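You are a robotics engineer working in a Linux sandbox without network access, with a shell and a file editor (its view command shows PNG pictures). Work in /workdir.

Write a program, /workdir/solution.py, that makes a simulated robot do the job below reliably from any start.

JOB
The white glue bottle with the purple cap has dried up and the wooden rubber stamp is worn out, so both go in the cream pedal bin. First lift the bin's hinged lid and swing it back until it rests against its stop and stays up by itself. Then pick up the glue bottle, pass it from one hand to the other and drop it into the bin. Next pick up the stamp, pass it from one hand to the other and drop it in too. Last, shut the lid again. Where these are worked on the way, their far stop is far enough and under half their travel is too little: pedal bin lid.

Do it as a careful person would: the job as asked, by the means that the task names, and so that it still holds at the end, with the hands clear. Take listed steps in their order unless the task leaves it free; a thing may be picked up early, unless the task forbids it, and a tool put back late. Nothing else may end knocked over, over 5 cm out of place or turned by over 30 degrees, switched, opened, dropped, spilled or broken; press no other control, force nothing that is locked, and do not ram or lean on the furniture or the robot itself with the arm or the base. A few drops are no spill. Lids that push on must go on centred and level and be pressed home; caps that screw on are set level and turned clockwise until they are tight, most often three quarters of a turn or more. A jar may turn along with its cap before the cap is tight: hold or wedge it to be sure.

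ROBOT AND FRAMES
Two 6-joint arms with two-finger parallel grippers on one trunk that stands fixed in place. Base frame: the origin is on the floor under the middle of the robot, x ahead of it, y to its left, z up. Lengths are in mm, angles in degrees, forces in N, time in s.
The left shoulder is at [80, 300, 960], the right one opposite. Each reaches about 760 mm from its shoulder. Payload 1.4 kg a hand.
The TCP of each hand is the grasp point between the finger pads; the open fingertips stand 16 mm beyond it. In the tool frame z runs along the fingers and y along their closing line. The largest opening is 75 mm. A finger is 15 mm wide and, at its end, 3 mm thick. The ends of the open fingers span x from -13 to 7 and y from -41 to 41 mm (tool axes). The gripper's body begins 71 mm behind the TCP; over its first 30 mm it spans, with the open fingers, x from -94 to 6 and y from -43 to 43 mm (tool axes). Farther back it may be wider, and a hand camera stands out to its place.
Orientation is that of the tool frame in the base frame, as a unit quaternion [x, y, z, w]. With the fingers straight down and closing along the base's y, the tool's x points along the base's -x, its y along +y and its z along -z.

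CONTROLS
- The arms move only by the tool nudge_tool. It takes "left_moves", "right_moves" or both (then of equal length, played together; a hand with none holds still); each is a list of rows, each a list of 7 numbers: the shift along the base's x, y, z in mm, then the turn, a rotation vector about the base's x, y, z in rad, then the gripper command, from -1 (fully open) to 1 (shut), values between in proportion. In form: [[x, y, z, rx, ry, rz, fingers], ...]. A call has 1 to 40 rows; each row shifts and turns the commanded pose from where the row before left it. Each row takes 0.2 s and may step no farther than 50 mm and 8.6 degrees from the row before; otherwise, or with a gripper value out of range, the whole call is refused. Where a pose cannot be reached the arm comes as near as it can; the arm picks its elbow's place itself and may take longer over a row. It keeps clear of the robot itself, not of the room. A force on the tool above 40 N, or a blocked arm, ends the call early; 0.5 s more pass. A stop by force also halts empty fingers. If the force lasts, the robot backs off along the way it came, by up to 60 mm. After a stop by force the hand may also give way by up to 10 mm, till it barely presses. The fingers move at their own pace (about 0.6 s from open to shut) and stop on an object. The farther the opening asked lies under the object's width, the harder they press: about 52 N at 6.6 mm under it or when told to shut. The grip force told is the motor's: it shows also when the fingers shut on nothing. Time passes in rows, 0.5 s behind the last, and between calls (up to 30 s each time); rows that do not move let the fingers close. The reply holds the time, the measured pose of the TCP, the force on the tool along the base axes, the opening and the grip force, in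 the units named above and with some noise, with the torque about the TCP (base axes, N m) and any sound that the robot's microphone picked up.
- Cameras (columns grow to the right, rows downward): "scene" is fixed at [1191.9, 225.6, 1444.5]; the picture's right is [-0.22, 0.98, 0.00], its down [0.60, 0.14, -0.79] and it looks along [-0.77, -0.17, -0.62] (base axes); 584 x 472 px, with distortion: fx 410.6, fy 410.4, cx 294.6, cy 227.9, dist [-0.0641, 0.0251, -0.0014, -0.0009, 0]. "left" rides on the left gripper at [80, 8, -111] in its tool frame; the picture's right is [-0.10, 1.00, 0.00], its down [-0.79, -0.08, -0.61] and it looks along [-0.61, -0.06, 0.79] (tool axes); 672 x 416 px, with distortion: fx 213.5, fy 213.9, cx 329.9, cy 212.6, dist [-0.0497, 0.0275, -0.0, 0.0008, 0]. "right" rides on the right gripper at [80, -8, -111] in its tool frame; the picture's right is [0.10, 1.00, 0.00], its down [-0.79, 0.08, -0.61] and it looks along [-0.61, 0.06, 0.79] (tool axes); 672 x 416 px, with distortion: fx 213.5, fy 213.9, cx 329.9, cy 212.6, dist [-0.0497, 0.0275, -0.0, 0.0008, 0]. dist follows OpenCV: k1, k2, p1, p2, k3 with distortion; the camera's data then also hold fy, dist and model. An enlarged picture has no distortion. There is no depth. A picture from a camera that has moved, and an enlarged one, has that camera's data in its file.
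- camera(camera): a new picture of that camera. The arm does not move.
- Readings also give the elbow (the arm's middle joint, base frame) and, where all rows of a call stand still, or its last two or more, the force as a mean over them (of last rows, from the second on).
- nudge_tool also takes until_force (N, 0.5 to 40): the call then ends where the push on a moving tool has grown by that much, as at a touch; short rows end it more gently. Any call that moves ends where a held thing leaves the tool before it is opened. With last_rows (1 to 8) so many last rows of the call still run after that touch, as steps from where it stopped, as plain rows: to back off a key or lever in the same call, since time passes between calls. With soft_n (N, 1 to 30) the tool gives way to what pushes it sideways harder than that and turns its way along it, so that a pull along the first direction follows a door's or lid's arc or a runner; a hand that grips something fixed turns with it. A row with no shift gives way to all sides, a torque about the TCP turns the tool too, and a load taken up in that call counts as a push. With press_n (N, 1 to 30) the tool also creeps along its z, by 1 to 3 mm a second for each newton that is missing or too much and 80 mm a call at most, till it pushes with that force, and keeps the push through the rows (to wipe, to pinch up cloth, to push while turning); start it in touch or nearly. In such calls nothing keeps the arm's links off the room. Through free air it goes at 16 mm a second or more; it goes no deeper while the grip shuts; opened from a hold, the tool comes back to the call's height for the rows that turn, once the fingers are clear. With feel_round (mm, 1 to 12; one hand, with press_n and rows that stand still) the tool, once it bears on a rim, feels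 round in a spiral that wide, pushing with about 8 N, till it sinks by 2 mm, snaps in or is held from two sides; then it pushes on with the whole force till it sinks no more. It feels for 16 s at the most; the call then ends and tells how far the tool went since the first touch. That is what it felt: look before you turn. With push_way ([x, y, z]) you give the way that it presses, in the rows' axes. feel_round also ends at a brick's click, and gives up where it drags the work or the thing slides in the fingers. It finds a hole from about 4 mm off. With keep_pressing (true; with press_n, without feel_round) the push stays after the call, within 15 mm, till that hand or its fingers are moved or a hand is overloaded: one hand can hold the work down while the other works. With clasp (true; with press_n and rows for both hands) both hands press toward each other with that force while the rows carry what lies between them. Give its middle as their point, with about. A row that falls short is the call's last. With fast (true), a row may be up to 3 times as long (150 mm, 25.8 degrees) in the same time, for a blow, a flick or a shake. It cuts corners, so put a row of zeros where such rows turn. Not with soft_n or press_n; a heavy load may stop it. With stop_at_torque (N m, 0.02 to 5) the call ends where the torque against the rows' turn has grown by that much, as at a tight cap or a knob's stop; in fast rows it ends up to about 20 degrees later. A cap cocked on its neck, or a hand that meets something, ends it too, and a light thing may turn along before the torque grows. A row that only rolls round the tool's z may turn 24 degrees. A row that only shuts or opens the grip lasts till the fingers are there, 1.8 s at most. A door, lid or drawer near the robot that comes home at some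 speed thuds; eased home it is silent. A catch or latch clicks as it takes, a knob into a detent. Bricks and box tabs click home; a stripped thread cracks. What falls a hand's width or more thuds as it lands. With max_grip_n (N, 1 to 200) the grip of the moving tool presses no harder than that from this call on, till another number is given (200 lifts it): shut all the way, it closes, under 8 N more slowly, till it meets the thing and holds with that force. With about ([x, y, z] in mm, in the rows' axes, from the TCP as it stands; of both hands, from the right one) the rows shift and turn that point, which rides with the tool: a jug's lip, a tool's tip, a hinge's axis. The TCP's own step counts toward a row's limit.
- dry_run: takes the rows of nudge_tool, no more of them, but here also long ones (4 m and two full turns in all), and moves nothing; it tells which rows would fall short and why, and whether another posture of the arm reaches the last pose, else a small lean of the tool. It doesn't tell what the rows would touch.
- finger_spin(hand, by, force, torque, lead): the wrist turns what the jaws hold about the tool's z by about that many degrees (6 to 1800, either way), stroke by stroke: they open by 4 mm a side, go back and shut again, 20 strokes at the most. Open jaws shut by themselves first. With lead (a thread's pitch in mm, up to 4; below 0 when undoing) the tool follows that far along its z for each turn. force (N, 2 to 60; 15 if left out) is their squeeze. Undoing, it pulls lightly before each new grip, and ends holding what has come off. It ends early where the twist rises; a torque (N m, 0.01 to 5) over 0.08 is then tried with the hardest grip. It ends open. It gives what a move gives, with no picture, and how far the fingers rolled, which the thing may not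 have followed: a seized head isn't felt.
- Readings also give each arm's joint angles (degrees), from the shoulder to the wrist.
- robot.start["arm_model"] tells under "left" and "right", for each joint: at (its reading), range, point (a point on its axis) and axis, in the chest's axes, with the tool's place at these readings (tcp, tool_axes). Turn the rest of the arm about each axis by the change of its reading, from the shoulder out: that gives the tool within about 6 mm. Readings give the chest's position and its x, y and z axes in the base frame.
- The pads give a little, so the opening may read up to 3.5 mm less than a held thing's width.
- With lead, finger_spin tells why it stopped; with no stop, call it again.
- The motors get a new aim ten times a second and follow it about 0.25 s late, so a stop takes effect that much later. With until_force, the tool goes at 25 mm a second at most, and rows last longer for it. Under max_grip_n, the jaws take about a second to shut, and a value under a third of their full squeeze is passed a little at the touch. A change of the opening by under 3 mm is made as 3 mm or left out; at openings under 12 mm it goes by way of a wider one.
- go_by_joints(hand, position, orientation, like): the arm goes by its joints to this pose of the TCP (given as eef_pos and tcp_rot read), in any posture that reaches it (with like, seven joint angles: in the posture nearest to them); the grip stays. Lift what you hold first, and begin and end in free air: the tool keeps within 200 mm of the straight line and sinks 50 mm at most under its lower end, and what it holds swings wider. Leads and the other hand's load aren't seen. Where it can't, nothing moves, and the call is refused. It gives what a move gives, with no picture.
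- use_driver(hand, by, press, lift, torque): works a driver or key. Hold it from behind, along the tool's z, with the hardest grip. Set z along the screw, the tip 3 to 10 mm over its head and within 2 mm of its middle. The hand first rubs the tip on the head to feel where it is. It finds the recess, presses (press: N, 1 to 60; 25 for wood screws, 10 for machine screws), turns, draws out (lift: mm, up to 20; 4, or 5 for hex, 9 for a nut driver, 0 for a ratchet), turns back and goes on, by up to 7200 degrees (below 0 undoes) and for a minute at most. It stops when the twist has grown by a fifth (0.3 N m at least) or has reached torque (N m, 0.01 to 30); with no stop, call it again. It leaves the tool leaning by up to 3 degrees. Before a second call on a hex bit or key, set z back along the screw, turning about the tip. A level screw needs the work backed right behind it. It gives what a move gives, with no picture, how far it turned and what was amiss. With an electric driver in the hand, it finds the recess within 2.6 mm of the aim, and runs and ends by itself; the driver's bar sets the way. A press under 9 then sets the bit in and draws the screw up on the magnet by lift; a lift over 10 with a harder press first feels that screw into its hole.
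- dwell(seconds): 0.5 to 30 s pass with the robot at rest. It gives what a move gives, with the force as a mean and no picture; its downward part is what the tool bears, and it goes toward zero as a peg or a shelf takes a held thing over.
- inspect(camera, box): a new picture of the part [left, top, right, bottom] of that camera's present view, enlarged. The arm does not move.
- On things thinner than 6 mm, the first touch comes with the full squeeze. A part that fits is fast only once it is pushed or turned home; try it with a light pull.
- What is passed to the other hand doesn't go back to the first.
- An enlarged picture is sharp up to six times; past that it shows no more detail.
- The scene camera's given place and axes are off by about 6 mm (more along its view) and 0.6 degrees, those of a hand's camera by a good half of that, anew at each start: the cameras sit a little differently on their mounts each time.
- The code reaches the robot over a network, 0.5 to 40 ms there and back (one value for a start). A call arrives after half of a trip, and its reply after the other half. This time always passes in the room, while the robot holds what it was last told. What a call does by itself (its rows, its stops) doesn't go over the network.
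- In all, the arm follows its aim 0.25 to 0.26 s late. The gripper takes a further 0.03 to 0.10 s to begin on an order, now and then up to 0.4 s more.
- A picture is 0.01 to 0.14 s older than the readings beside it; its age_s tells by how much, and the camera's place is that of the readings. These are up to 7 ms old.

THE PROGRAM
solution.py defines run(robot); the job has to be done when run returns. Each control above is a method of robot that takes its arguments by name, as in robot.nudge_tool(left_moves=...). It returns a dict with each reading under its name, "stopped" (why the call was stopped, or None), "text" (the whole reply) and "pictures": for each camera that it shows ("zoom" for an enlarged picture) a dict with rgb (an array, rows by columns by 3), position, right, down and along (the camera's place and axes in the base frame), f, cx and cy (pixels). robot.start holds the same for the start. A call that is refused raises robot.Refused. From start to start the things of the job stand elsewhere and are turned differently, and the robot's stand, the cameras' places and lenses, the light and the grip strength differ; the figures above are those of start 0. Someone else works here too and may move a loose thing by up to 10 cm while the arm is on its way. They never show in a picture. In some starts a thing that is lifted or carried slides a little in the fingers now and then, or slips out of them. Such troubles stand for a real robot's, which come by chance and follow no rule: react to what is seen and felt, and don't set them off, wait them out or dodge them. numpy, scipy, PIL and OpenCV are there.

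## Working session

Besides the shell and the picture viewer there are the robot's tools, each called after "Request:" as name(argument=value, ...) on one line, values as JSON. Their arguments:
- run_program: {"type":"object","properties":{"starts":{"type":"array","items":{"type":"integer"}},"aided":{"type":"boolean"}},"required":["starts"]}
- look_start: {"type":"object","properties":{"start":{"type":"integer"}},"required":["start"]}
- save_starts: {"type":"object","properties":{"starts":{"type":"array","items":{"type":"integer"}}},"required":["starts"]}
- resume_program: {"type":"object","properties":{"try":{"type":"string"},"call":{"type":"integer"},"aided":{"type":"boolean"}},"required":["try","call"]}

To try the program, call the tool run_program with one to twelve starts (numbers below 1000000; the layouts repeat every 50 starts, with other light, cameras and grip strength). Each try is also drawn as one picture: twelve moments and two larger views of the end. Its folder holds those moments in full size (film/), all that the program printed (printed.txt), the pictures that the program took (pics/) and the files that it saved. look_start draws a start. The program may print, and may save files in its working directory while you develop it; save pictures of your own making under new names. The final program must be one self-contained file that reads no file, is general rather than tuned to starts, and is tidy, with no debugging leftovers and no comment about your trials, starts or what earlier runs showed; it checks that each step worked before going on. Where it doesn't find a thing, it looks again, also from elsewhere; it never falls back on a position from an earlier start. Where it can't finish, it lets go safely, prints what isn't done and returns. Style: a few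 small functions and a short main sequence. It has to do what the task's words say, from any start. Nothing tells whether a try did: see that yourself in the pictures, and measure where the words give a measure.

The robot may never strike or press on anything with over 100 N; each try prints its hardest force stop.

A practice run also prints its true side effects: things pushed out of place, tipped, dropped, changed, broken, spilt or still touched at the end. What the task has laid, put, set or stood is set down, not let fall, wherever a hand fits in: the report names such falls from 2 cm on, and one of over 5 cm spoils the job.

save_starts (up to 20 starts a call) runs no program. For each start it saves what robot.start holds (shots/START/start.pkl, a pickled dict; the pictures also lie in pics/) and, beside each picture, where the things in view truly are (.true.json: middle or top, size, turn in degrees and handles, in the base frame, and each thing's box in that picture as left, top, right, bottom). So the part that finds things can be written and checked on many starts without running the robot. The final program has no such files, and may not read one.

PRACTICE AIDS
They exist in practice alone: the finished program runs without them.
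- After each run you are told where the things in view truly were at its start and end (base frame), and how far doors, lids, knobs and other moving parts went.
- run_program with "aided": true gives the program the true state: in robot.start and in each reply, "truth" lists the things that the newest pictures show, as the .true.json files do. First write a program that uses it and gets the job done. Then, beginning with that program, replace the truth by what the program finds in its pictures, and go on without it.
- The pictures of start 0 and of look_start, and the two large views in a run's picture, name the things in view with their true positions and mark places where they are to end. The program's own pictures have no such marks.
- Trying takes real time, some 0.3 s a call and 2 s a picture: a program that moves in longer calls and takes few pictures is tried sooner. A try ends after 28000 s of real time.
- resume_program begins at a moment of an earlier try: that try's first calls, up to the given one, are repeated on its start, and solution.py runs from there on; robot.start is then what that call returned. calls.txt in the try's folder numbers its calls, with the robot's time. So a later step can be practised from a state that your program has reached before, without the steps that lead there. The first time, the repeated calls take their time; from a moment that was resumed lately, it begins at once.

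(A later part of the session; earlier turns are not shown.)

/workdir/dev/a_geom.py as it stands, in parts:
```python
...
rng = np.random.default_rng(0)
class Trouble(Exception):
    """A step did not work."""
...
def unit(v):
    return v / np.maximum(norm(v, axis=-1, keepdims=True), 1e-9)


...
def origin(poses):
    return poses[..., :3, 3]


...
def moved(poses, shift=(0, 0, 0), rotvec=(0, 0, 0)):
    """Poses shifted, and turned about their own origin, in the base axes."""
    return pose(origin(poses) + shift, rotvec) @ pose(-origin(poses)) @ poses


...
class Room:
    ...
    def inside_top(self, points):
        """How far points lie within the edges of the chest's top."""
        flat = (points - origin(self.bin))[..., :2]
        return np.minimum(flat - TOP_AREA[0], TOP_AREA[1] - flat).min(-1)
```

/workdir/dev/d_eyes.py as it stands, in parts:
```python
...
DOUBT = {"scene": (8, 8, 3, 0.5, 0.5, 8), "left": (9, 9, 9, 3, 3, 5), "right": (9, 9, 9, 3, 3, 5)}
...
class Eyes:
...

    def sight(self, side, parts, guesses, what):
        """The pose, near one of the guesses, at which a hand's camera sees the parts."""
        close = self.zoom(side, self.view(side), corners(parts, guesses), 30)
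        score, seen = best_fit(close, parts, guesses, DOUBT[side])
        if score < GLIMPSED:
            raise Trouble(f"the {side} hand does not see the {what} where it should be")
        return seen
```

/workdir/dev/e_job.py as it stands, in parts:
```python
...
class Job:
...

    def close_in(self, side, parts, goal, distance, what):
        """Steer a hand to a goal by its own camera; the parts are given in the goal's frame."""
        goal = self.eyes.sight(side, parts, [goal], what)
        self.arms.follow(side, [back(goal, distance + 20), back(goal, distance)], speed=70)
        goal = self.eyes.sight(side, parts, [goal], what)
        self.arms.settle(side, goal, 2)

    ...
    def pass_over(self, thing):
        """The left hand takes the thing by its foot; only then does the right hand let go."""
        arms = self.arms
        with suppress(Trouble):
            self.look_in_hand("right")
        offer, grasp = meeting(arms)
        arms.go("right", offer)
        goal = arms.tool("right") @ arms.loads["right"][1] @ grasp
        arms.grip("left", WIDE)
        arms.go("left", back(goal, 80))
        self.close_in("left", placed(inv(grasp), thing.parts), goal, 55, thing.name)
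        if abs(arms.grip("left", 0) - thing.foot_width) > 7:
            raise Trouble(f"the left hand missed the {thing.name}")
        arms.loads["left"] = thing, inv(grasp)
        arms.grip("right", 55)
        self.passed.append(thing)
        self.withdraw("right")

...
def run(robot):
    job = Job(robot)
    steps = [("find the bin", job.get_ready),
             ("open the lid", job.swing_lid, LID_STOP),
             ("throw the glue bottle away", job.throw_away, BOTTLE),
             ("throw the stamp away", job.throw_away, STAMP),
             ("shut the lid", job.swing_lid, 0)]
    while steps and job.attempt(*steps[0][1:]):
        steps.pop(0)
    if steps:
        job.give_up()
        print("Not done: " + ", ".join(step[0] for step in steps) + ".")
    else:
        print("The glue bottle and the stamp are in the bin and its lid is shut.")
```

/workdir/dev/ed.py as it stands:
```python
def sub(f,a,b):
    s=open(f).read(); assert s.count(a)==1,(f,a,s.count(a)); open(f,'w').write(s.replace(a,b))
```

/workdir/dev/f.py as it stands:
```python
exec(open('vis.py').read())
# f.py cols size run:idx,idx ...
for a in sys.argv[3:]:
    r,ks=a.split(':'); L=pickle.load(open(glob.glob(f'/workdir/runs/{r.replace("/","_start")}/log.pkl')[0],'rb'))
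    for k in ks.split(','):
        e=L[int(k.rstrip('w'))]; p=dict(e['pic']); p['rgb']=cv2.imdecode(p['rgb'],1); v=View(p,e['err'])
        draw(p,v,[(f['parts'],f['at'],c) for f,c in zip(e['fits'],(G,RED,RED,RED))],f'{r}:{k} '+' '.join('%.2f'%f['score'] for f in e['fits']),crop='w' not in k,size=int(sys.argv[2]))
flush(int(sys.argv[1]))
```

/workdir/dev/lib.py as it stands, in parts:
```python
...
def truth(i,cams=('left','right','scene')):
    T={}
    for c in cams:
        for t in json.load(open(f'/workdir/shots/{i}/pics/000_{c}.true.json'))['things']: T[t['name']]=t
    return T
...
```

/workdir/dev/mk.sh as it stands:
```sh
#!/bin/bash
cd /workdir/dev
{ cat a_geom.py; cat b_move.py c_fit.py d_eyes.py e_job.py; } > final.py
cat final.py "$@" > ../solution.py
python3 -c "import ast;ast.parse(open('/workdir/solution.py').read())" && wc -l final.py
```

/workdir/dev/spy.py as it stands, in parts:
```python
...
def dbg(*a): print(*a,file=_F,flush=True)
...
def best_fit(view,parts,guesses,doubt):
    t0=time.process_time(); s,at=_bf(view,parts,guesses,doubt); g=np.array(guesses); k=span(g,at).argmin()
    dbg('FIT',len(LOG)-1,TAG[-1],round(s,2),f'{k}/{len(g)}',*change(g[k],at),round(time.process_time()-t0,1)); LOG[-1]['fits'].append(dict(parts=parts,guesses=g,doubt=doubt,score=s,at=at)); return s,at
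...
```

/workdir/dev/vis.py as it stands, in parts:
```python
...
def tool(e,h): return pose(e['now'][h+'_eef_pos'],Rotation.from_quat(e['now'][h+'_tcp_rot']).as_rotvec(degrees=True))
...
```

```bash
cd /workdir/dev && python3 - <<'E'
from ed import sub
sub('d_eyes.py','def sight(self, side, parts, guesses, what):','def sight(self, side, parts, guesses, what, doubt=1):')
sub('d_eyes.py','best_fit(close, parts, guesses, DOUBT[side])','best_fit(close, parts, guesses, np.multiply(DOUBT[side], doubt))')
sub('e_job.py','def close_in(self, side, parts, goal, distance, what):','def close_in(self, side, parts, goal, distance, what, doubt=1):')
sub('e_job.py','''        goal = self.eyes.sight(side, parts, [goal], what)
        self.arms.follow''','''        goal = self.eyes.sight(side, parts, [goal], what, doubt)
        self.arms.follow''')
sub('e_job.py','goal, 55, thing.name)','goal, 55, thing.name, doubt=1.5)')
from lib import *
open('layouts.py','w').write('LAY='+repr({tuple(int(round(x)) for x in truth(i)['glue bottle']['centre'][:2]):i for i in range(20)})+'\n')
E
cat > fault.py <<'E'
DONE=set()
def faults():
    if not hasattr(SPY,'lay'): c=SPY.T['glue bottle']['centre']; SPY.lay=LAY[min(LAY,key=lambda k:np.hypot(k[0]-c[0],k[1]-c[1]))]
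    return PLAN.get(SPY.lay,'').split()
def once(name,cond):
    if cond and name in faults() and name not in DONE: DONE.add(name); dbg('INJECT',name); return True
def hook(s,k):
    key=list(k)[0]; h=key[:-6]; rows=k[key]; t=' '.join(TAG); moving=np.abs(np.array(rows)[:,:3]).sum()>5; faults()
    def drop(n): return {**k,key:rows[:n]+[[0]*6+[1]]*2+[[0]*6+[-1]]*5+[[0]*6+[1]]*5}
    if h in JOB.arms.loads and moving:
        c=JOB.arms.loads[h][0].name[0]
        if once(c+'lift','pick_up' in t): return drop(9)
        if once(c+'half','pass_over' in t and h=='right'): return drop(len(rows)//2)
        if once(c+'offer','pass_over' in t and h=='right'): return drop(28)
        if once(c+'left','drop_in' in t): return drop(2)
        if once(c+'bin','drop_in' in t and JOB.arms.tool(h)[1,3]>JOB.room.bin[1,3]-60): return drop(1)
    if once('lid','turn_lid 87' in t): return drop(6)
    if once('lid2','turn_lid 7' in t): return drop(4)
    return k
_hg=head_grasp
def head_grasp(arms,side,thing):
    if once(thing.name[0]+'moved',True):
        for _ in range(100):
            at=moved(arms.room.things[thing],100*unit(rng.normal(size=3)*(1,1,0)),40*Z)
            if arms.room.inside_top(origin(at))>50 and all(norm(origin(at)-origin(o))>90 for o in arms.room.things.values()): break
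        arms.room.things[thing]=at
    return _hg(arms,side,thing)
_me=meeting
def meeting(arms):
    if arms.loads['right'][0].name[0]+'nomeet' in faults(): raise Trouble('injected')
    return _me(arms)
_ob=over_bin
def over_bin(arms):
    if arms.loads['left'][0].name[0]+'nobin' in faults(): raise Trouble('injected')
    return _ob(arms)
E
echo "PLAN={0:'glift slift lid',1:'goffer soffer',2:'goffer shalf lid2',3:'gleft sleft',4:'gleft sleft',5:'gbin smoved snomeet',6:'gmoved gnobin',9:'soffer'}" > plan.py; ./mk.sh spy.py layouts.py plan.py fault.py
```

```text
993 final.py
```

Request:
run_program(starts=[100,101,102,103,104,105,106,109], aided=true)

```text
start 100: the program ran to its end; ended at 460 s after 312 calls; force stops 0; side effects: none; picture: runs/011_start100/film.png
truly, at the start (base frame, mm): pedal bin lid middle [590.0, 221.0, 803.0], turned to -0.0 degrees (shut 0.0, open 94.0); glue bottle middle [514.0, -109.0, 802.0], turned -162.0 degrees; rubber stamp middle [617.0, -227.0, 754.0], turned -130.0 degrees; top chest drawer middle [581.0, -269.0, 608.0], slid to 0.0 (shut 0.0, open 290.0); glue jar lid middle [720.0, -210.0, 767.0], turned -90.0 degrees; glue jar middle [720.0, -210.0, 742.0], turned -90.0 degrees; pedal bin middle [590.0, 220.0, 612.0], turned 180.0 degrees
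truly, at the end (base frame, mm): pedal bin lid middle [594.0, 69.0, 914.0], turned to 94.0 degrees (shut 0.0, open 94.0); glue bottle middle [589.0, 197.0, 496.0], turned 35.0 degrees; bin top [588.0, 217.0, 464.0], turned -178.0 degrees; rubber stamp middle [657.0, -229.0, 737.0], turned 3.0 degrees
truly, parts that move: pedal bin lid turns from 0 (shut) to 94 (open) degrees: -0 at the start, -0 to 94 on the way, 94 at the end; top chest drawer slides from 0 (shut) to 290 (open) mm: 0 at the start, 0 to 0 on the way, 0 at the end; pedal turns from 0 (shut) to 6 (open) degrees: -0 at the start, -0 to -0 on the way, -0 at the end; second chest drawer slides from 0 (shut) to 290 (open) mm: 0 at the start, 0 to 0 on the way, 0 at the end
Trouble: the glue bottle slipped out of the right hand.
Trouble: the stamp slipped out of the right hand.
Trouble: the stamp slipped out of the right hand.
Trouble: no room to grasp the stamp.
Trouble: no room to grasp the stamp.
Trouble: no room to grasp the stamp.
Trouble: no room to grasp the stamp.
Not done: throw the stamp away, shut the lid.

start 101: the program ran to its end; ended at 455 s after 309 calls; force stops 0; side effects: none; picture: runs/011_start101/film.png
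truly, at the start (base frame, mm): pedal bin lid middle [540.0, 271.0, 803.0], turned to -0.0 degrees (shut 0.0, open 94.0); glue bottle middle [613.0, -53.0, 802.0], turned -135.0 degrees; rubber stamp middle [522.0, -205.0, 754.0], turned -45.0 degrees; top chest drawer middle [531.0, -219.0, 608.0], slid to 0.0 (shut 0.0, open 290.0); glue jar lid middle [670.0, -160.0, 767.0], turned -90.0 degrees; glue jar middle [670.0, -160.0, 742.0], turned -90.0 degrees; pedal bin middle [540.0, 270.0, 612.0], turned 180.0 degrees; pedal middle [540.0, 420.0, 479.0], turned to -0.0 degrees (shut 0.0, open 6.0); second chest drawer middle [531.0, -219.0, 465.0], slid to 0.0 (shut 0.0, open 290.0)
truly, at the end (base frame, mm): pedal bin lid middle [541.0, 271.0, 803.0], turned to -0.0 degrees (shut 0.0, open 94.0); glue jar lid middle [670.0, -160.0, 767.0], turned -90.0 degrees
truly, parts that move: pedal bin lid turns from 0 (shut) to 94 (open) degrees: -0 at the start, -0 to 94 on the way, -0 at the end; top chest drawer slides from 0 (shut) to 290 (open) mm: 0 at the start, 0 to 0 on the way, 0 at the end; pedal turns from 0 (shut) to 6 (open) degrees: -0 at the start, -0 to -0 on the way, -0 at the end; second chest drawer slides from 0 (shut) to 290 (open) mm: 0 at the start, 0 to 0 on the way, 0 at the end; third chest drawer slides from 0 (shut) to 290 (open) mm: 0 at the start, 0 to 0 on the way, 0 at the end
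Trouble: the glue bottle slipped out of the right hand.
Trouble: the stamp is no longer in sight.
Trouble: the stamp slipped out of the right hand.
The glue bottle and the stamp are in the bin and its lid is shut.

start 102: the program ran to its end; ended at 373 s after 245 calls; force stops 0; side effects: none; picture: runs/011_start102/film.png
truly, at the start (base frame, mm): pedal bin lid middle [590.0, 171.0, 803.0], turned to -0.0 degrees (shut 0.0, open 94.0); glue bottle middle [657.0, -170.0, 802.0], turned -61.0 degrees; rubber stamp middle [533.0, -291.0, 754.0], turned -35.0 degrees; top chest drawer middle [581.0, -319.0, 608.0], slid to 0.0 (shut 0.0, open 290.0); glue jar lid middle [720.0, -260.0, 767.0], turned -90.0 degrees; glue jar middle [720.0, -260.0, 742.0], turned -90.0 degrees; pedal bin middle [590.0, 170.0, 612.0], turned 180.0 degrees
truly, at the end (base frame, mm): pedal bin lid middle [592.0, 21.0, 914.0], turned to 94.0 degrees (shut 0.0, open 94.0); glue bottle middle [479.0, -15.0, 736.0], turned 51.0 degrees; rubber stamp middle [533.0, -291.0, 754.0], turned -35.0 degrees; glue jar lid middle [720.0, -260.0, 767.0], turned -90.0 degrees
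truly, parts that move: pedal bin lid turns from 0 (shut) to 94 (open) degrees: -0 at the start, -0 to 94 on the way, 94 at the end; top chest drawer slides from 0 (shut) to 290 (open) mm: 0 at the start, 0 to 0 on the way, 0 at the end; pedal turns from 0 (shut) to 6 (open) degrees: -0 at the start, -0 to -0 on the way, -0 at the end
Trouble: the glue bottle slipped out of the right hand.
Trouble: the glue bottle is no longer in sight.
Trouble: the glue bottle is no longer in sight.
Trouble: the glue bottle is no longer in sight.
Trouble: the glue bottle is no longer in sight.
Trouble: the glue bottle is not on the chest.
Not done: throw the glue bottle away, throw the stamp away, shut the lid.

start 103: the program ran to its end; ended at 211 s after 129 calls; force stops 0; side effects: spare glue bottle is still touched; picture: runs/011_start103/film.png
truly, at the start (base frame, mm): pedal bin lid middle [540.0, 221.0, 803.0], turned to -0.0 degrees (shut 0.0, open 94.0); glue bottle middle [525.0, -37.0, 802.0], turned 149.0 degrees; rubber stamp middle [630.0, -339.0, 754.0], turned 106.0 degrees; top chest drawer middle [531.0, -269.0, 608.0], slid to 0.0 (shut 0.0, open 290.0); glue jar lid middle [670.0, -210.0, 767.0], turned -90.0 degrees; glue jar middle [670.0, -210.0, 742.0], turned -90.0 degrees; pedal bin middle [540.0, 220.0, 612.0], turned 180.0 degrees; second chest drawer middle [531.0, -269.0, 465.0], slid to 0.0 (shut 0.0, open 290.0); pedal middle [540.0, 370.0, 479.0], turned to -0.0 degrees (shut 0.0, open 6.0)
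truly, at the end (base frame, mm): pedal bin lid middle [538.0, 219.0, 803.0], turned to -0.0 degrees (shut 0.0, open 94.0); glue bottle middle [433.0, -141.0, 804.0], turned 154.0 degrees; rubber stamp middle [630.0, -339.0, 754.0], turned 106.0 degrees; glue jar lid middle [670.0, -210.0, 767.0], turned -90.0 degrees; top chest drawer middle [531.0, -269.0, 608.0], slid to 0.0 (shut 0.0, open 290.0); glue jar middle [670.0, -210.0, 742.0], turned -90.0 degrees; second chest drawer middle [531.0, -269.0, 465.0], slid to 0.0 (shut 0.0, open 290.0)
truly, parts that move: pedal bin lid turns from 0 (shut) to 94 (open) degrees: -0 at the start, -0 to 94 on the way, -0 at the end; top chest drawer slides from 0 (shut) to 290 (open) mm: 0 at the start, 0 to 0 on the way, 0 at the end; second chest drawer slides from 0 (shut) to 290 (open) mm: 0 at the start, 0 to 0 on the way, 0 at the end; pedal turns from 0 (shut) to 6 (open) degrees: -0 at the start, -0 to -0 on the way, -0 at the end
Trouble: the left hand does not see the open bin where it should be.
Trouble: the left hand does not see the open bin where it should be.
Trouble: no room to hold the glue bottle in the bin.
Trouble: no room to hold the glue bottle in the bin.
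Trouble: no room to hold the glue bottle in the bin.
Trouble: no room to hold the glue bottle in the bin.
Not done: throw the glue bottle away, throw the stamp away, shut the lid.

start 104: the program ran to its end; ended at 237 s after 162 calls; force stops 0; side effects: none; picture: runs/011_start104/film.png
truly, at the start (base frame, mm): pedal bin lid middle [490.0, 171.0, 803.0], turned to -0.0 degrees (shut 0.0, open 94.0); glue bottle middle [560.0, -119.0, 802.0], turned -149.0 degrees; rubber stamp middle [367.0, -442.0, 754.0], turned 160.0 degrees; glue jar lid middle [620.0, -260.0, 767.0], turned -90.0 degrees; glue jar middle [620.0, -260.0, 742.0], turned -90.0 degrees; top chest drawer middle [481.0, -319.0, 608.0], slid to 0.0 (shut 0.0, open 290.0); pedal bin middle [490.0, 170.0, 612.0], turned 180.0 degrees; pedal middle [490.0, 320.0, 479.0], turned to -0.0 degrees (shut 0.0, open 6.0); second chest drawer middle [481.0, -319.0, 465.0], slid to 0.0 (shut 0.0, open 290.0)
truly, at the end (base frame, mm): pedal bin lid middle [490.0, 22.0, 914.0], turned to 94.0 degrees (shut 0.0, open 94.0); glue bottle middle [508.0, -223.0, 736.0], turned 0.0 degrees; rubber stamp middle [367.0, -442.0, 754.0], turned 160.0 degrees; glue jar lid middle [620.0, -260.0, 767.0], turned -90.0 degrees; glue jar middle [620.0, -260.0, 742.0], turned -90.0 degrees
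truly, parts that move: pedal bin lid turns from 0 (shut) to 94 (open) degrees: -0 at the start, -0 to 94 on the way, 94 at the end; top chest drawer slides from 0 (shut) to 290 (open) mm: 0 at the start, 0 to 0 on the way, 0 at the end; pedal turns from 0 (shut) to 6 (open) degrees: -0 at the start, -0 to -0 on the way, -0 at the end; second chest drawer slides from 0 (shut) to 290 (open) mm: 0 at the start, 0 to 0 on the way, 0 at the end
Trouble: the glue bottle slipped out of the left hand.
Trouble: no room to grasp the glue bottle.
Trouble: no room to grasp the glue bottle.
Trouble: no room to grasp the glue bottle.
Trouble: no room to grasp the glue bottle.
Trouble: no room to grasp the glue bottle.
Not done: throw the glue bottle away, throw the stamp away, shut the lid.

start 105: the program ran to its end; ended at 236 s after 171 calls; force stops 0; side effects: none; picture: runs/011_start105/film.png
truly, at the start (base frame, mm): pedal bin lid middle [490.0, 171.0, 803.0], turned to -0.0 degrees (shut 0.0, open 94.0); glue bottle middle [377.0, -280.0, 802.0], turned -85.0 degrees; rubber stamp middle [464.0, -448.0, 754.0], turned -163.0 degrees; glue jar lid middle [620.0, -260.0, 767.0], turned -90.0 degrees; glue jar middle [620.0, -260.0, 742.0], turned -90.0 degrees; top chest drawer middle [481.0, -319.0, 608.0], slid to 0.0 (shut 0.0, open 290.0); pedal bin middle [490.0, 170.0, 612.0], turned 180.0 degrees; pedal middle [490.0, 320.0, 479.0], turned to -0.0 degrees (shut 0.0, open 6.0); second chest drawer middle [481.0, -319.0, 465.0], slid to 0.0 (shut 0.0, open 290.0)
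truly, at the end (base frame, mm): pedal bin lid middle [490.0, 22.0, 914.0], turned to 94.0 degrees (shut 0.0, open 94.0); glue bottle middle [529.0, 188.0, 485.0], turned -146.0 degrees; bin top [490.0, 170.0, 464.0], turned -180.0 degrees; rubber stamp middle [463.0, -446.0, 754.0], turned -163.0 degrees; glue jar lid middle [620.0, -260.0, 767.0], turned -90.0 degrees; glue jar middle [620.0, -260.0, 742.0], turned -90.0 degrees
truly, parts that move: pedal bin lid turns from 0 (shut) to 94 (open) degrees: -0 at the start, -0 to 94 on the way, 94 at the end; top chest drawer slides from 0 (shut) to 290 (open) mm: 0 at the start, 0 to 0 on the way, 0 at the end; pedal turns from 0 (shut) to 6 (open) degrees: -0 at the start, -0 to -0 on the way, -0 at the end; second chest drawer slides from 0 (shut) to 290 (open) mm: 0 at the start, 0 to 0 on the way, 0 at the end
Trouble: the glue bottle slipped out of the left hand.
Trouble: injected.
Trouble: injected.
Trouble: injected.
Trouble: injected.
Trouble: injected.
Trouble: injected.
Not done: throw the stamp away, shut the lid.

start 106: the program ran to its end; ended at 178 s after 116 calls; force stops 0; side effects: none; picture: runs/011_start106/film.png
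truly, at the start (base frame, mm): pedal bin lid middle [590.0, 171.0, 803.0], turned to -0.0 degrees (shut 0.0, open 94.0); glue bottle middle [593.0, -199.0, 802.0], turned 102.0 degrees; rubber stamp middle [505.0, -371.0, 754.0], turned 68.0 degrees; top chest drawer middle [581.0, -319.0, 608.0], slid to 0.0 (shut 0.0, open 290.0); glue jar lid middle [720.0, -260.0, 767.0], turned -90.0 degrees; glue jar middle [720.0, -260.0, 742.0], turned -90.0 degrees; pedal bin middle [590.0, 170.0, 612.0], turned 180.0 degrees
truly, at the end (base frame, mm): pedal bin lid middle [591.0, 22.0, 914.0], turned to 94.0 degrees (shut 0.0, open 94.0); glue bottle middle [483.0, -58.0, 736.0], turned 165.0 degrees; rubber stamp middle [505.0, -371.0, 754.0], turned 68.0 degrees; glue jar lid middle [720.0, -260.0, 767.0], turned -90.0 degrees
truly, parts that move: pedal bin lid turns from 0 (shut) to 94 (open) degrees: -0 at the start, -0 to 94 on the way, 94 at the end; top chest drawer slides from 0 (shut) to 290 (open) mm: 0 at the start, 0 to 0 on the way, 0 at the end; pedal turns from 0 (shut) to 6 (open) degrees: -0 at the start, -0 to -0 on the way, -0 at the end; second chest drawer slides from 0 (shut) to 290 (open) mm: 0 at the start, 0 to 0 on the way, 0 at the end
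Trouble: injected.
Trouble: injected.
Trouble: injected.
Trouble: injected.
Trouble: injected.
Trouble: injected.
Not done: throw the glue bottle away, throw the stamp away, shut the lid.

start 109: the program ran to its end; ended at 278 s after 201 calls; force stops 0; side effects: none; picture: runs/011_start109/film.png
truly, at the start (base frame, mm): pedal bin lid middle [540.0, 221.0, 803.0], turned to -0.0 degrees (shut 0.0, open 94.0); glue bottle middle [626.0, -82.0, 802.0], turned -149.0 degrees; rubber stamp middle [426.0, -146.0, 754.0], turned -69.0 degrees; top chest drawer middle [531.0, -269.0, 608.0], slid to 0.0 (shut 0.0, open 290.0); glue jar lid middle [670.0, -210.0, 767.0], turned -90.0 degrees; glue jar middle [670.0, -210.0, 742.0], turned -90.0 degrees; pedal bin middle [540.0, 220.0, 612.0], turned 180.0 degrees; pedal middle [540.0, 370.0, 479.0], turned to -0.0 degrees (shut 0.0, open 6.0); second chest drawer middle [531.0, -269.0, 465.0], slid to 0.0 (shut 0.0, open 290.0)
truly, at the end (base frame, mm): pedal bin lid middle [540.0, 72.0, 914.0], turned to 94.0 degrees (shut 0.0, open 94.0); glue bottle middle [590.0, 248.0, 485.0], turned 40.0 degrees; bin top [540.0, 220.0, 464.0], turned -180.0 degrees; rubber stamp middle [565.0, -86.0, 731.0], turned -82.0 degrees; glue jar lid middle [670.0, -210.0, 767.0], turned -90.0 degrees
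truly, parts that move: pedal bin lid turns from 0 (shut) to 94 (open) degrees: -0 at the start, -0 to 94 on the way, 94 at the end; top chest drawer slides from 0 (shut) to 290 (open) mm: 0 at the start, 0 to 0 on the way, 0 at the end; pedal turns from 0 (shut) to 6 (open) degrees: -0 at the start, -0 to -0 on the way, -0 at the end; second chest drawer slides from 0 (shut) to 290 (open) mm: 0 at the start, 0 to 0 on the way, 0 at the end
Trouble: the stamp slipped out of the right hand.
Trouble: no room to grasp the stamp.
Trouble: no room to grasp the stamp.
Trouble: no room to grasp the stamp.
Trouble: no room to grasp the stamp.
Trouble: no room to grasp the stamp.
Not done: throw the stamp away, shut the lid.
```

```bash
cd /workdir/runs && grep -v "^FIT.*find \|^ *find " 011_start103/dbg.txt | cut -c1-170 | sed -n '18,92p'
```

```text
FIT 11 close_in left 20 lid 0.63 0/1 [-7.5 -8.4 -5.7] [-2.1  3.1  0.4] 1.7
      17 left 8 t 21.7 [505.1, 368.7, 793.8] F [-3.2, -0.8, 3.5] gap 45.1 75.0 0.2  
FIT 13 close_in left 20 lid 0.64 0/1 [-1.9  1.3 -0.9] [0.2 0.1 0.5] 1.1
      20 left 6 t 24.6 [523.9, 361.5, 784.8] F [-2.2, 0.5, 3.6] gap 45.1 75.0 0.0  
      21 left 1 t 25.3 [523.8, 361.4, 785.0] F [-0.8, 1.2, 1.5] gap 45.1 75.0 0.1  
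      22 left 1 t 26.0 [523.0, 360.4, 783.8] F [-0.7, 0.4, 0.4] gap 45.1 75.0 0.1  
TRUEINTOOL lid [ -5.1 -12.4  13.2]
    calibrate_scene
CAL {'scene': array([ 1.1, -6.3,  4.2]), 'left': array([ 1. , -3.7, -3.3]), 'right': array([-0.4,  2.3,  4.7])}
      23 left 2 t 29.3 [522.3, 360.3, 784.9] F [1.4, 0.9, 0.0] gap 9.2 75.0 29.7  
   turn_lid 87
      24 left 29 t 35.8 [515.8, 107.1, 1046.0] F [-7.8, 5.5, -4.9] gap 5.0 75.0 16.4  
LID 87.1 [540.0, 220.0, 612.0] 0
   turn_lid 97
      25 left 28 t 41.9 [517.8, 66.2, 1046.6] F [-7.3, 9.1, -3.3] gap 5.0 75.0 16.6  
LID 94.0 [540.0, 220.0, 612.0] 0
      26 left 9 t 43.6 [518.9, 73.3, 1047.5] F [1.4, -0.6, 0.2] gap 12.3 75.0 0.0  ["left hand out of reach, approached as far as the arm can: row 1 (row 1: the arm can't
   withdraw left
      27 left 2 t 44.9 [518.9, 73.3, 1047.5] F [0.7, -1.0, 0.4] gap 54.9 75.0 0.2  
      28 left 7 t 46.8 [467.2, 42.0, 1080.7] F [1.5, -0.6, -1.0] gap 54.9 75.0 0.0  
      29 left 16 t 50.6 [325.6, 379.8, 1016.9] F [-0.4, -2.2, -3.2] gap 54.9 75.0 0.1  
   find_bin scene
FIT 15 find_bin scene 0.63 0/1 [-0.4  0.8  0.4] [ 0.2  0.1 -0.1] 1.8
FIT 15 find_bin scene 0.49 8/10 [ 0.2 -1.9  1.2] [-0.8  0.   0.2] 0.8
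BIN True [545.3 214.8 789. ] 1.7 93.2 true [540.0, 220.0, 612.0] 180.0 94.0
MISSED scene glue bottle [525.0, -37.0, 802.0]
FOUND scene stamp [ 639.8 -344.4  754. ] tilt 0 err [ 9.8 -5.4  0. ] -1 0
FOUND scene glue jar [ 680.4 -219.4  742. ] tilt 0 err [10.4 -9.4  0. ] -77 0
      36 left 1 t 59.6 [330.9, 380.8, 1013.2] F [-1.8, -2.2, -1.3] gap 54.9 75.0 0.0  
  pick_up right glue bottle
   hover_over right glue bottle
      37 right 15 t 63.8 [509.3, -43.1, 930.1] F [-2.3, -2.1, -0.7] gap 54.9 75.0 0.1  
MISSED scene glue bottle [525.0, -37.0, 802.0]
FOUND scene stamp [ 639.9 -346.   754. ] tilt 0 err [ 9.9 -7.   0. ] 0 0
FOUND scene glue jar [ 680.8 -220.5  742. ] tilt 0 err [ 10.8 -10.5   0. ] -80 0
FOUND right glue bottle [526.1 -42.2 802.5] tilt 0 err [ 1.1 -5.2  0.5] 5 0
      44 right 2 t 70.8 [509.6, -42.9, 929.6] F [-5.5, -3.4, -1.8] gap 54.9 59.1 0.0  
   close_in right 10 glue bottle
FIT 27 close_in right 10 glue bottle 0.6 0/1 [-1.  -0.1 -2.3] [-2.6  0.8 -0.4] 1.6
      47 right 8 t 74.5 [516.5, -40.6, 863.6] F [-7.2, -3.9, 0.0] gap 54.9 59.1 0.1  
FIT 29 close_in right 10 glue bottle 0.56 0/1 [ 2.5  1.5 -1. ] [0.1 0.3 0.5] 1.6
      50 right 5 t 77.7 [528.1, -40.6, 854.9] F [-9.6, -6.9, -0.5] gap 54.9 59.1 0.0  
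TRUEINTOOL glue bottle [28.3  6.1 44.5]
      51 right 2 t 78.8 [528.5, -41.0, 855.2] F [-2.4, -0.9, 1.6] gap 54.9 28.8 52.7  
      52 right 6 t 80.5 [523.3, -44.1, 881.0] F [-9.1, -6.6, -5.1] gap 54.9 28.8 52.8  
  pass_over glue bottle
   look_in_hand right
FIT 31 look_in_hand right 0.59 12/25 [-2.  -0.3 -0.1] [ 0.6 -1.4 -0. ] 1.2
      55 right 11 t 86.6 [539.9, -163.6, 868.6] F [-6.3, 1.5, -3.1] gap 54.9 28.8 53.2  
      56 left 2 t 87.8 [331.0, 380.6, 1012.3] F [0.5, 0.3, 0.5] gap 75.0 28.8 0.1  
      57 left 22 t 93.8 [449.1, -88.1, 828.3] F [-2.9, 4.2, 2.9] gap 75.0 28.8 0.1  
   close_in left 55 glue bottle
FIT 33 close_in left 55 glue bottle 0.59 0/1 [ 8.5  6.6 -4.4] [ 2.4  2.2 -0.4] 1.5
      60 left 6 t 97.0 [483.2, -84.2, 816.7] F [-3.3, 3.5, 2.1] gap 75.0 28.8 0.0  
FIT 35 close_in left 55 glue bottle 0.54 0/1 [ 16.1 -17.4  10.7] [1.7 2.4 0.3] 1.5
      63 left 11 t 101.3 [549.1, -110.9, 805.2] F [-4.8, 5.6, 2.0] gap 75.0 28.8 0.2  
TRUEINTOOL glue bottle [-28.9  -1.3 -29. ]
      64 left 2 t 102.9 [550.2, -111.3, 805.6] F [-3.4, 3.4, 2.5] gap 39.5 28.8 52.6  
      65 right 2 t 104.6 [540.0, -164.1, 868.5] F [-0.6, 0.3, 0.9] gap 39.5 54.9 0.1  ["right hand out of reach, approached as far as the arm can: row 1 (row 1: the arm c
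   withdraw right
      66 right 2 t 105.6 [540.0, -164.1, 868.5] F [-0.2, -0.3, 0.7] gap 39.5 54.9 0.1  
      67 right 7 t 107.5 [518.7, -201.2, 920.0] F [0.3, 1.2, -2.2] gap 39.5 54.9 0.0  
      68 right 11 t 110.3 [383.6, -330.2, 1060.7] F [0.0, -0.1, -1.2] gap 39.5 54.9 0.1  
  drop_in_bin glue bottle
INJECT gleft
      69 left 14 t 116.6 [519.9, -95.1, 784.2] F [3.3, -4.0, -0.1] gap 41.7 54.9 52.5  
      70 left 37 t 124.5 [518.8, 216.0, 920.0] F [-9.2, 0.7, -6.2] gap 41.7 54.9 52.3  ['heard: thud']
      71 left 5 t 126.1 [521.6, 223.1, 911.6] F [1.5, -0.9, -1.0] gap 41.7 54.9 52.7  
FIT 37 drop_in_bin glue bottle 0.28 0/1 [-21.5   3.8  10.3] [0.5 1.8 2.9] 1.0
TROUBLE the left hand does not see the open bin where it should be
  withdraw right
      74 right 2 t 128.1 [382.9, -330.6, 1059.8] F [1.2, -0.9, 1.6] gap 41.7 54.9 0.1  
      75 right 1 t 128.8 [378.1, -331.6, 1050.1] F [2.8, -2.1, 3.3] gap 41.7 54.9 0.1  
  find_bin scene
FIT 39 find_bin scene 0.21 0/1 [-3.9  3.8  3.3] [ 0.1 -0.1  0.5] 2.2
```

View /workdir/runs/011_start103/film.png

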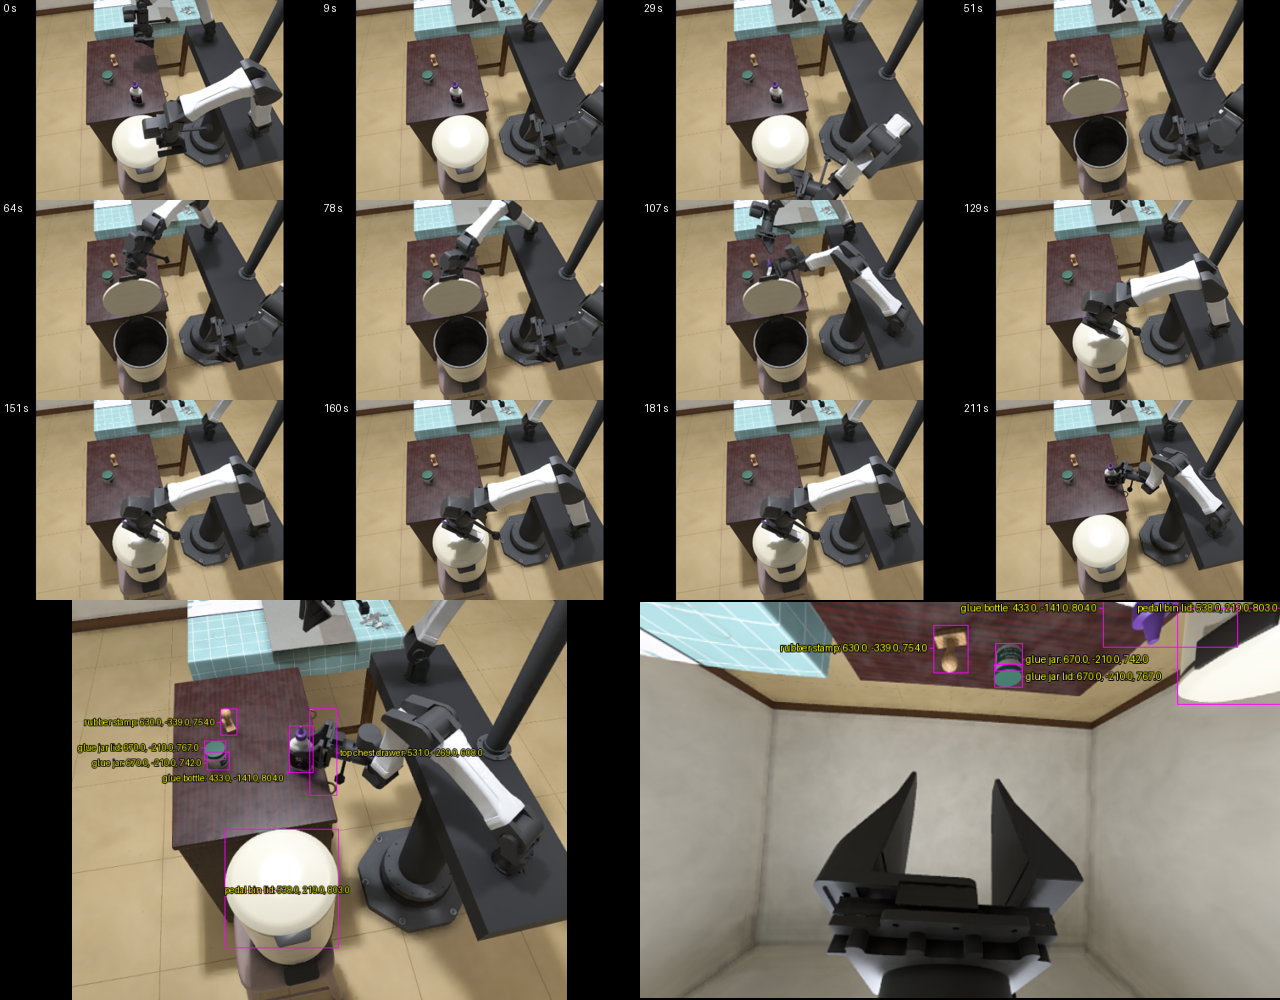

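```bash
cd /workdir/runs && for s in 103 106; do grep -A22 "give_up" 011_start$s/dbg.txt | cut -c1-130|head -16; done; echo; grep -A200 "INJECT goffer" 011_start102/dbg.txt | grep "bottle" | grep -v "^ " | cut -c1-130 | grep -v "scene glue bottle 0.[12]" | head -20; echo; grep -A200 "INJECT slift" 011_start100/dbg.txt | grep "stamp\| right [0-9]" | grep -v "^ *find\|stamp 0.[12]" | cut -c1-130 | head -24; echo; grep -B14 "TROUBLE the stamp is no" 011_start101/dbg.txt | grep -v "^ *find" | cut -c1-130
```

```text
  give_up
      119 left 17 t 195.2 [438.7, -132.7, 788.9] F [-1.8, 4.4, 3.7] gap 40.9 54.9 49.5  
      120 left 5 t 196.7 [435.0, -136.3, 793.6] F [1.3, -1.9, -5.0] gap 40.9 54.9 49.5  
      121 left 7 t 198.7 [436.6, -141.0, 785.7] F [-2.5, 5.0, 6.6] gap 40.9 54.9 49.4  
      122 left 6 t 200.4 [437.8, -143.3, 785.5] F [-1.1, 3.5, 6.6] gap 40.9 54.9 49.4  
      123 left 6 t 202.1 [438.7, -143.5, 784.6] F [-0.6, 1.2, 10.3] gap 40.9 54.9 48.4  
      124 left 6 t 203.8 [440.2, -145.5, 783.3] F [-1.0, 1.3, 13.7] gap 40.9 54.9 49.1  
      125 left 6 t 205.5 [440.3, -145.6, 782.8] F [0.2, 1.2, 14.7] gap 40.9 54.9 48.6  
      126 left 6 t 207.3 [441.1, -145.4, 781.9] F [1.2, 0.8, 17.9] gap 40.9 54.9 49.1  
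      127 left 6 t 209.6 [444.8, -145.8, 784.4] F [1.6, -2.0, -0.2] gap 40.9 54.9 48.8 stopped in row 6 (left hand): the arm was b
   withdraw right
      128 right 2 t 210.5 [380.3, -330.2, 1050.0] F [0.3, -0.7, 0.8] gap 40.9 54.9 0.1  ['stops so far: 1']
      129 right 1 t 211.2 [380.3, -330.2, 1050.0] F [-0.6, -1.2, -0.1] gap 40.9 54.9 0.1  ['stops so far: 1']
  give_up
      109 left 11 t 164.8 [489.0, -151.5, 797.8] F [-3.5, 7.9, 3.6] gap 41.2 54.8 58.6  
      110 left 7 t 166.7 [483.6, -151.3, 763.6] F [-2.6, 6.1, 2.9] gap 41.2 54.8 58.1  
      111 left 2 t 168.0 [484.1, -147.3, 756.8] F [0.3, -0.9, 1.0] gap 75.2 54.8 0.0  ["left hand out of reach, approached as far 
   withdraw left
      112 left 2 t 168.9 [483.3, -148.3, 758.3] F [1.2, -2.0, -1.1] gap 75.2 54.8 0.1  
      113 left 24 t 174.7 [332.0, 368.7, 1028.3] F [-1.5, -3.6, -5.1] gap 75.2 54.8 0.1  
      114 left 6 t 176.4 [329.3, 381.0, 1014.4] F [-0.1, -1.1, 2.1] gap 75.2 54.8 0.1  
   withdraw right
      115 right 2 t 177.3 [380.1, -330.6, 1051.3] F [0.0, 0.7, -0.5] gap 75.2 54.8 0.1  
      116 right 1 t 178.0 [380.3, -329.5, 1051.2] F [1.0, -0.3, 1.6] gap 75.2 54.8 0.0  

TROUBLE the glue bottle slipped out of the right hand
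MISSED scene glue bottle [479.0, -15.0, 736.0]
FIT 52 find right glue bottle 0.22 22/48 [ 7.2  1.8 -4.2] [ 1.5  1.  -1.2] 1.3
FIT 53 find right glue bottle 0.25 13/72 [ -1.2 -26.5   0.5] [ 0.9 -1.4 -6.2] 1.5
FIT 54 find right glue bottle 0.22 34/72 [ -1.5  -8.7 -10.9] [ 3.7  0.8 -5.2] 1.4
FIT 55 find right glue bottle 0.66 32/48 [-34.3  23.4  -5.1] [-1.9 -0.2 -6.9] 1.5
FOUND right glue bottle [478.9 -20.6 736. ] tilt 90 err [-0.1 -5.6  0. ] 2 90
MISSED scene glue bottle [479.0, -15.0, 736.0]
FIT 61 find right glue bottle 0.26 38/48 [ 0.9  5.1 -8. ] [-4.8 -0.6 -7.3] 1.3
FIT 62 find right glue bottle 0.32 30/72 [ -4.6   7.7 -10.2] [-2.5 -2.5  1. ] 1.5
FIT 63 find right glue bottle 0.33 30/48 [ 8.4 -8.3  1.8] [3.3 2.2 6.7] 1.2
FIT 64 find right glue bottle 0.3 63/72 [-15.7   8.4  -5.6] [-3.8 -1.6 -3.2] 1.3
MISSED right glue bottle [479.0, -15.0, 736.0]
TROUBLE the glue bottle is no longer in sight
MISSED scene glue bottle [479.0, -15.0, 736.0]
FIT 73 find right glue bottle 0.28 25/48 [  9.7 -17.7  -3.8] [-0.4 -1.9 -0.9] 1.3
FIT 74 find right glue bottle 0.24 67/72 [-12.8 -13.2   1.5] [ 2.5 -2.6 -4.9] 1.5
FIT 75 find right glue bottle 0.25 21/48 [ 7.9  1.7 -5.3] [-1.6 -2.5  3.8] 1.3
FIT 76 find right glue bottle 0.24 25/48 [ -1.4 -15.6   7.7] [-3.2  3.5  3.2] 1.2
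MISSED right glue bottle [479.0, -15.0, 736.0]

      186 right 18 t 305.2 [619.0, -227.0, 821.9] F [3.1, 0.3, -1.3] gap 0.0 0.0 39.5  
TROUBLE the stamp slipped out of the right hand
      189 right 2 t 308.5 [619.5, -227.3, 822.5] F [7.1, 1.4, -1.1] gap 55.6 54.8 0.0  
      190 right 7 t 310.4 [589.4, -229.0, 885.5] F [9.0, 1.9, 0.3] gap 55.6 54.8 0.2  
      191 right 13 t 313.5 [380.1, -329.4, 1056.0] F [3.0, 1.2, 0.4] gap 55.6 54.8 0.1  
MISSED scene stamp [613.0, -228.0, 754.0]
      200 right 9 t 326.2 [376.7, -330.1, 1000.9] F [-7.1, -0.6, -3.6] gap 55.6 54.8 0.1  
MISSED right stamp [613.0, -228.0, 754.0]
      206 right 10 t 334.2 [339.2, -130.6, 1000.4] F [-3.5, -2.0, -2.4] gap 55.6 54.8 0.0  
FIT 126 find right stamp 0.49 12/72 [-8.4  1.1  8.1] [ 1.4  2.4 -7.4] 1.0
FOUND right stamp [ 611.3 -206.   754. ] tilt 0 err [-1.7 22.   0. ] 4 0
  pick_up right stamp
   hover_over right stamp
      213 right 14 t 343.8 [590.2, -201.3, 847.4] F [-0.6, 0.6, 0.8] gap 55.6 54.8 0.0  
MISSED scene stamp [613.0, -228.0, 754.0]
FIT 136 find right stamp 0.52 45/72 [-1.3  3.3  1.9] [0.5 3.2 5.9] 1.1
FIT 139 find right stamp 0.3 38/72 [ -3.1 -10.3  -0.5] [-2.7  0.5 -3.9] 1.0
FOUND right stamp [ 618.4 -228.8  754. ] tilt 0 err [ 5.4 -0.8  0. ] 2 0
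      225 right 2 t 356.3 [591.8, -201.7, 847.6] F [1.7, 1.3, 1.0] gap 55.6 61.6 0.0  
   close_in right 10 stamp
FIT 141 close_in right 10 stamp 0.48 0/1 [-0.2  0.1  1.8] [ 0.2  3.1 -0.4] 0.9
      228 right 9 t 359.5 [611.7, -228.8, 785.8] F [-7.4, -0.8, 1.2] gap 55.6 61.6 0.0  
FIT 143 close_in right 10 stamp 0.5 0/1 [-4.3  1.2  0.4] [-1.6 -3.1  1.1] 0.8
      231 right 1 t 361.1 [612.8, -230.9, 764.8] F [11.8, 2.8, -2.9] gap 55.6 61.6 0.1  

FIT 109 find scene stamp 0.17 17/72 [-27.1   4.   -0.3] [ 0.  -0.3 -2.1] 1.1
FIT 110 find scene stamp 0.12 56/72 [ 1.7 -0.2  1. ] [-0.6  0.5  0.3] 0.9
FIT 111 find scene stamp 0.07 23/72 [-7.6 -0.5 -2.9] [-0.5  0.2 -4.9] 0.9
MISSED scene stamp [465.0, -251.0, 731.0]
FIT 112 find scene glue jar 0.35 3/24 [-7.2  4.9 -3.6] [0.1 0.2 2. ] 0.8
FIT 113 find scene glue jar 0.13 0/24 [23.   1.1 -2.5] [ 0.1  0.1 -4. ] 0.7
MISSED scene glue jar [670.0, -160.0, 742.0]
FIT 115 find right stamp 0.4 58/72 [-1.7  1.1 -0.2] [1.5 0.5 5. ] 1.1
FIT 116 find right stamp 0.26 6/72 [ -8.7 -10.5  -1. ] [-4.8 -6.8 -5.1] 1.0
FIT 117 find right stamp 0.24 45/72 [  3.1   2.9 -14.4] [ 4.7 -0.9 -6.8] 0.9
FIT 118 find right stamp 0.18 43/72 [2.6 4.9 9.6] [-0.3  1.4 -0.5] 1.2
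MISSED right stamp [465.0, -251.0, 731.0]
TROUBLE the stamp is no longer in sight
```

```bash
cd /workdir/dev && OMP_NUM_THREADS=1 python3 f.py 4 380 011/103:33,35 011/102:60w,55 011/100:143,136 011/101:115,114w; grep -A14 "FIT 143" ../runs/011_start100/dbg.txt | cut -c1-150
```

```text
FIT 143 close_in right 10 stamp 0.5 0/1 [-4.3  1.2  0.4] [-1.6 -3.1  1.1] 0.8
      231 right 1 t 361.1 [612.8, -230.9, 764.8] F [11.8, 2.8, -2.9] gap 55.6 61.6 0.1  
      232 right 5 t 362.6 [614.1, -226.7, 774.2] F [3.5, 0.1, -1.4] gap 55.6 61.6 0.1  
      233 right 1 t 363.4 [614.9, -226.4, 779.2] F [9.4, 1.6, -3.3] gap 55.6 61.6 0.0  
      234 right 1 t 364.1 [614.1, -227.2, 778.1] F [6.9, 1.7, -1.7] gap 55.6 61.6 0.0  
TRUEINTOOL stamp [12.8 -0.3 20.5]
      235 right 2 t 365.2 [613.2, -227.4, 778.1] F [-1.6, -0.3, 0.1] gap 55.6 29.6 52.1  
      236 right 6 t 366.9 [611.0, -227.2, 817.3] F [-6.0, -2.4, -2.3] gap 55.6 29.6 51.9  
  pass_over stamp
   look_in_hand right
FIT 145 look_in_hand right 0.57 12/25 [1.  0.2 0.7] [ 0.7  2.9 -1.1] 0.9
      239 right 18 t 373.0 [543.5, -248.9, 853.8] F [-0.1, 0.4, 2.3] gap 55.6 0.0 36.6 stopped in row 15 (right hand): the held thing left the tool; t
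TROUBLE the stamp slipped out of the right hand
  withdraw left
      240 left 2 t 373.9 [330.6, 379.6, 1009.0] F [0.5, -0.1, -0.1] gap 55.6 0.0 0.0  
```

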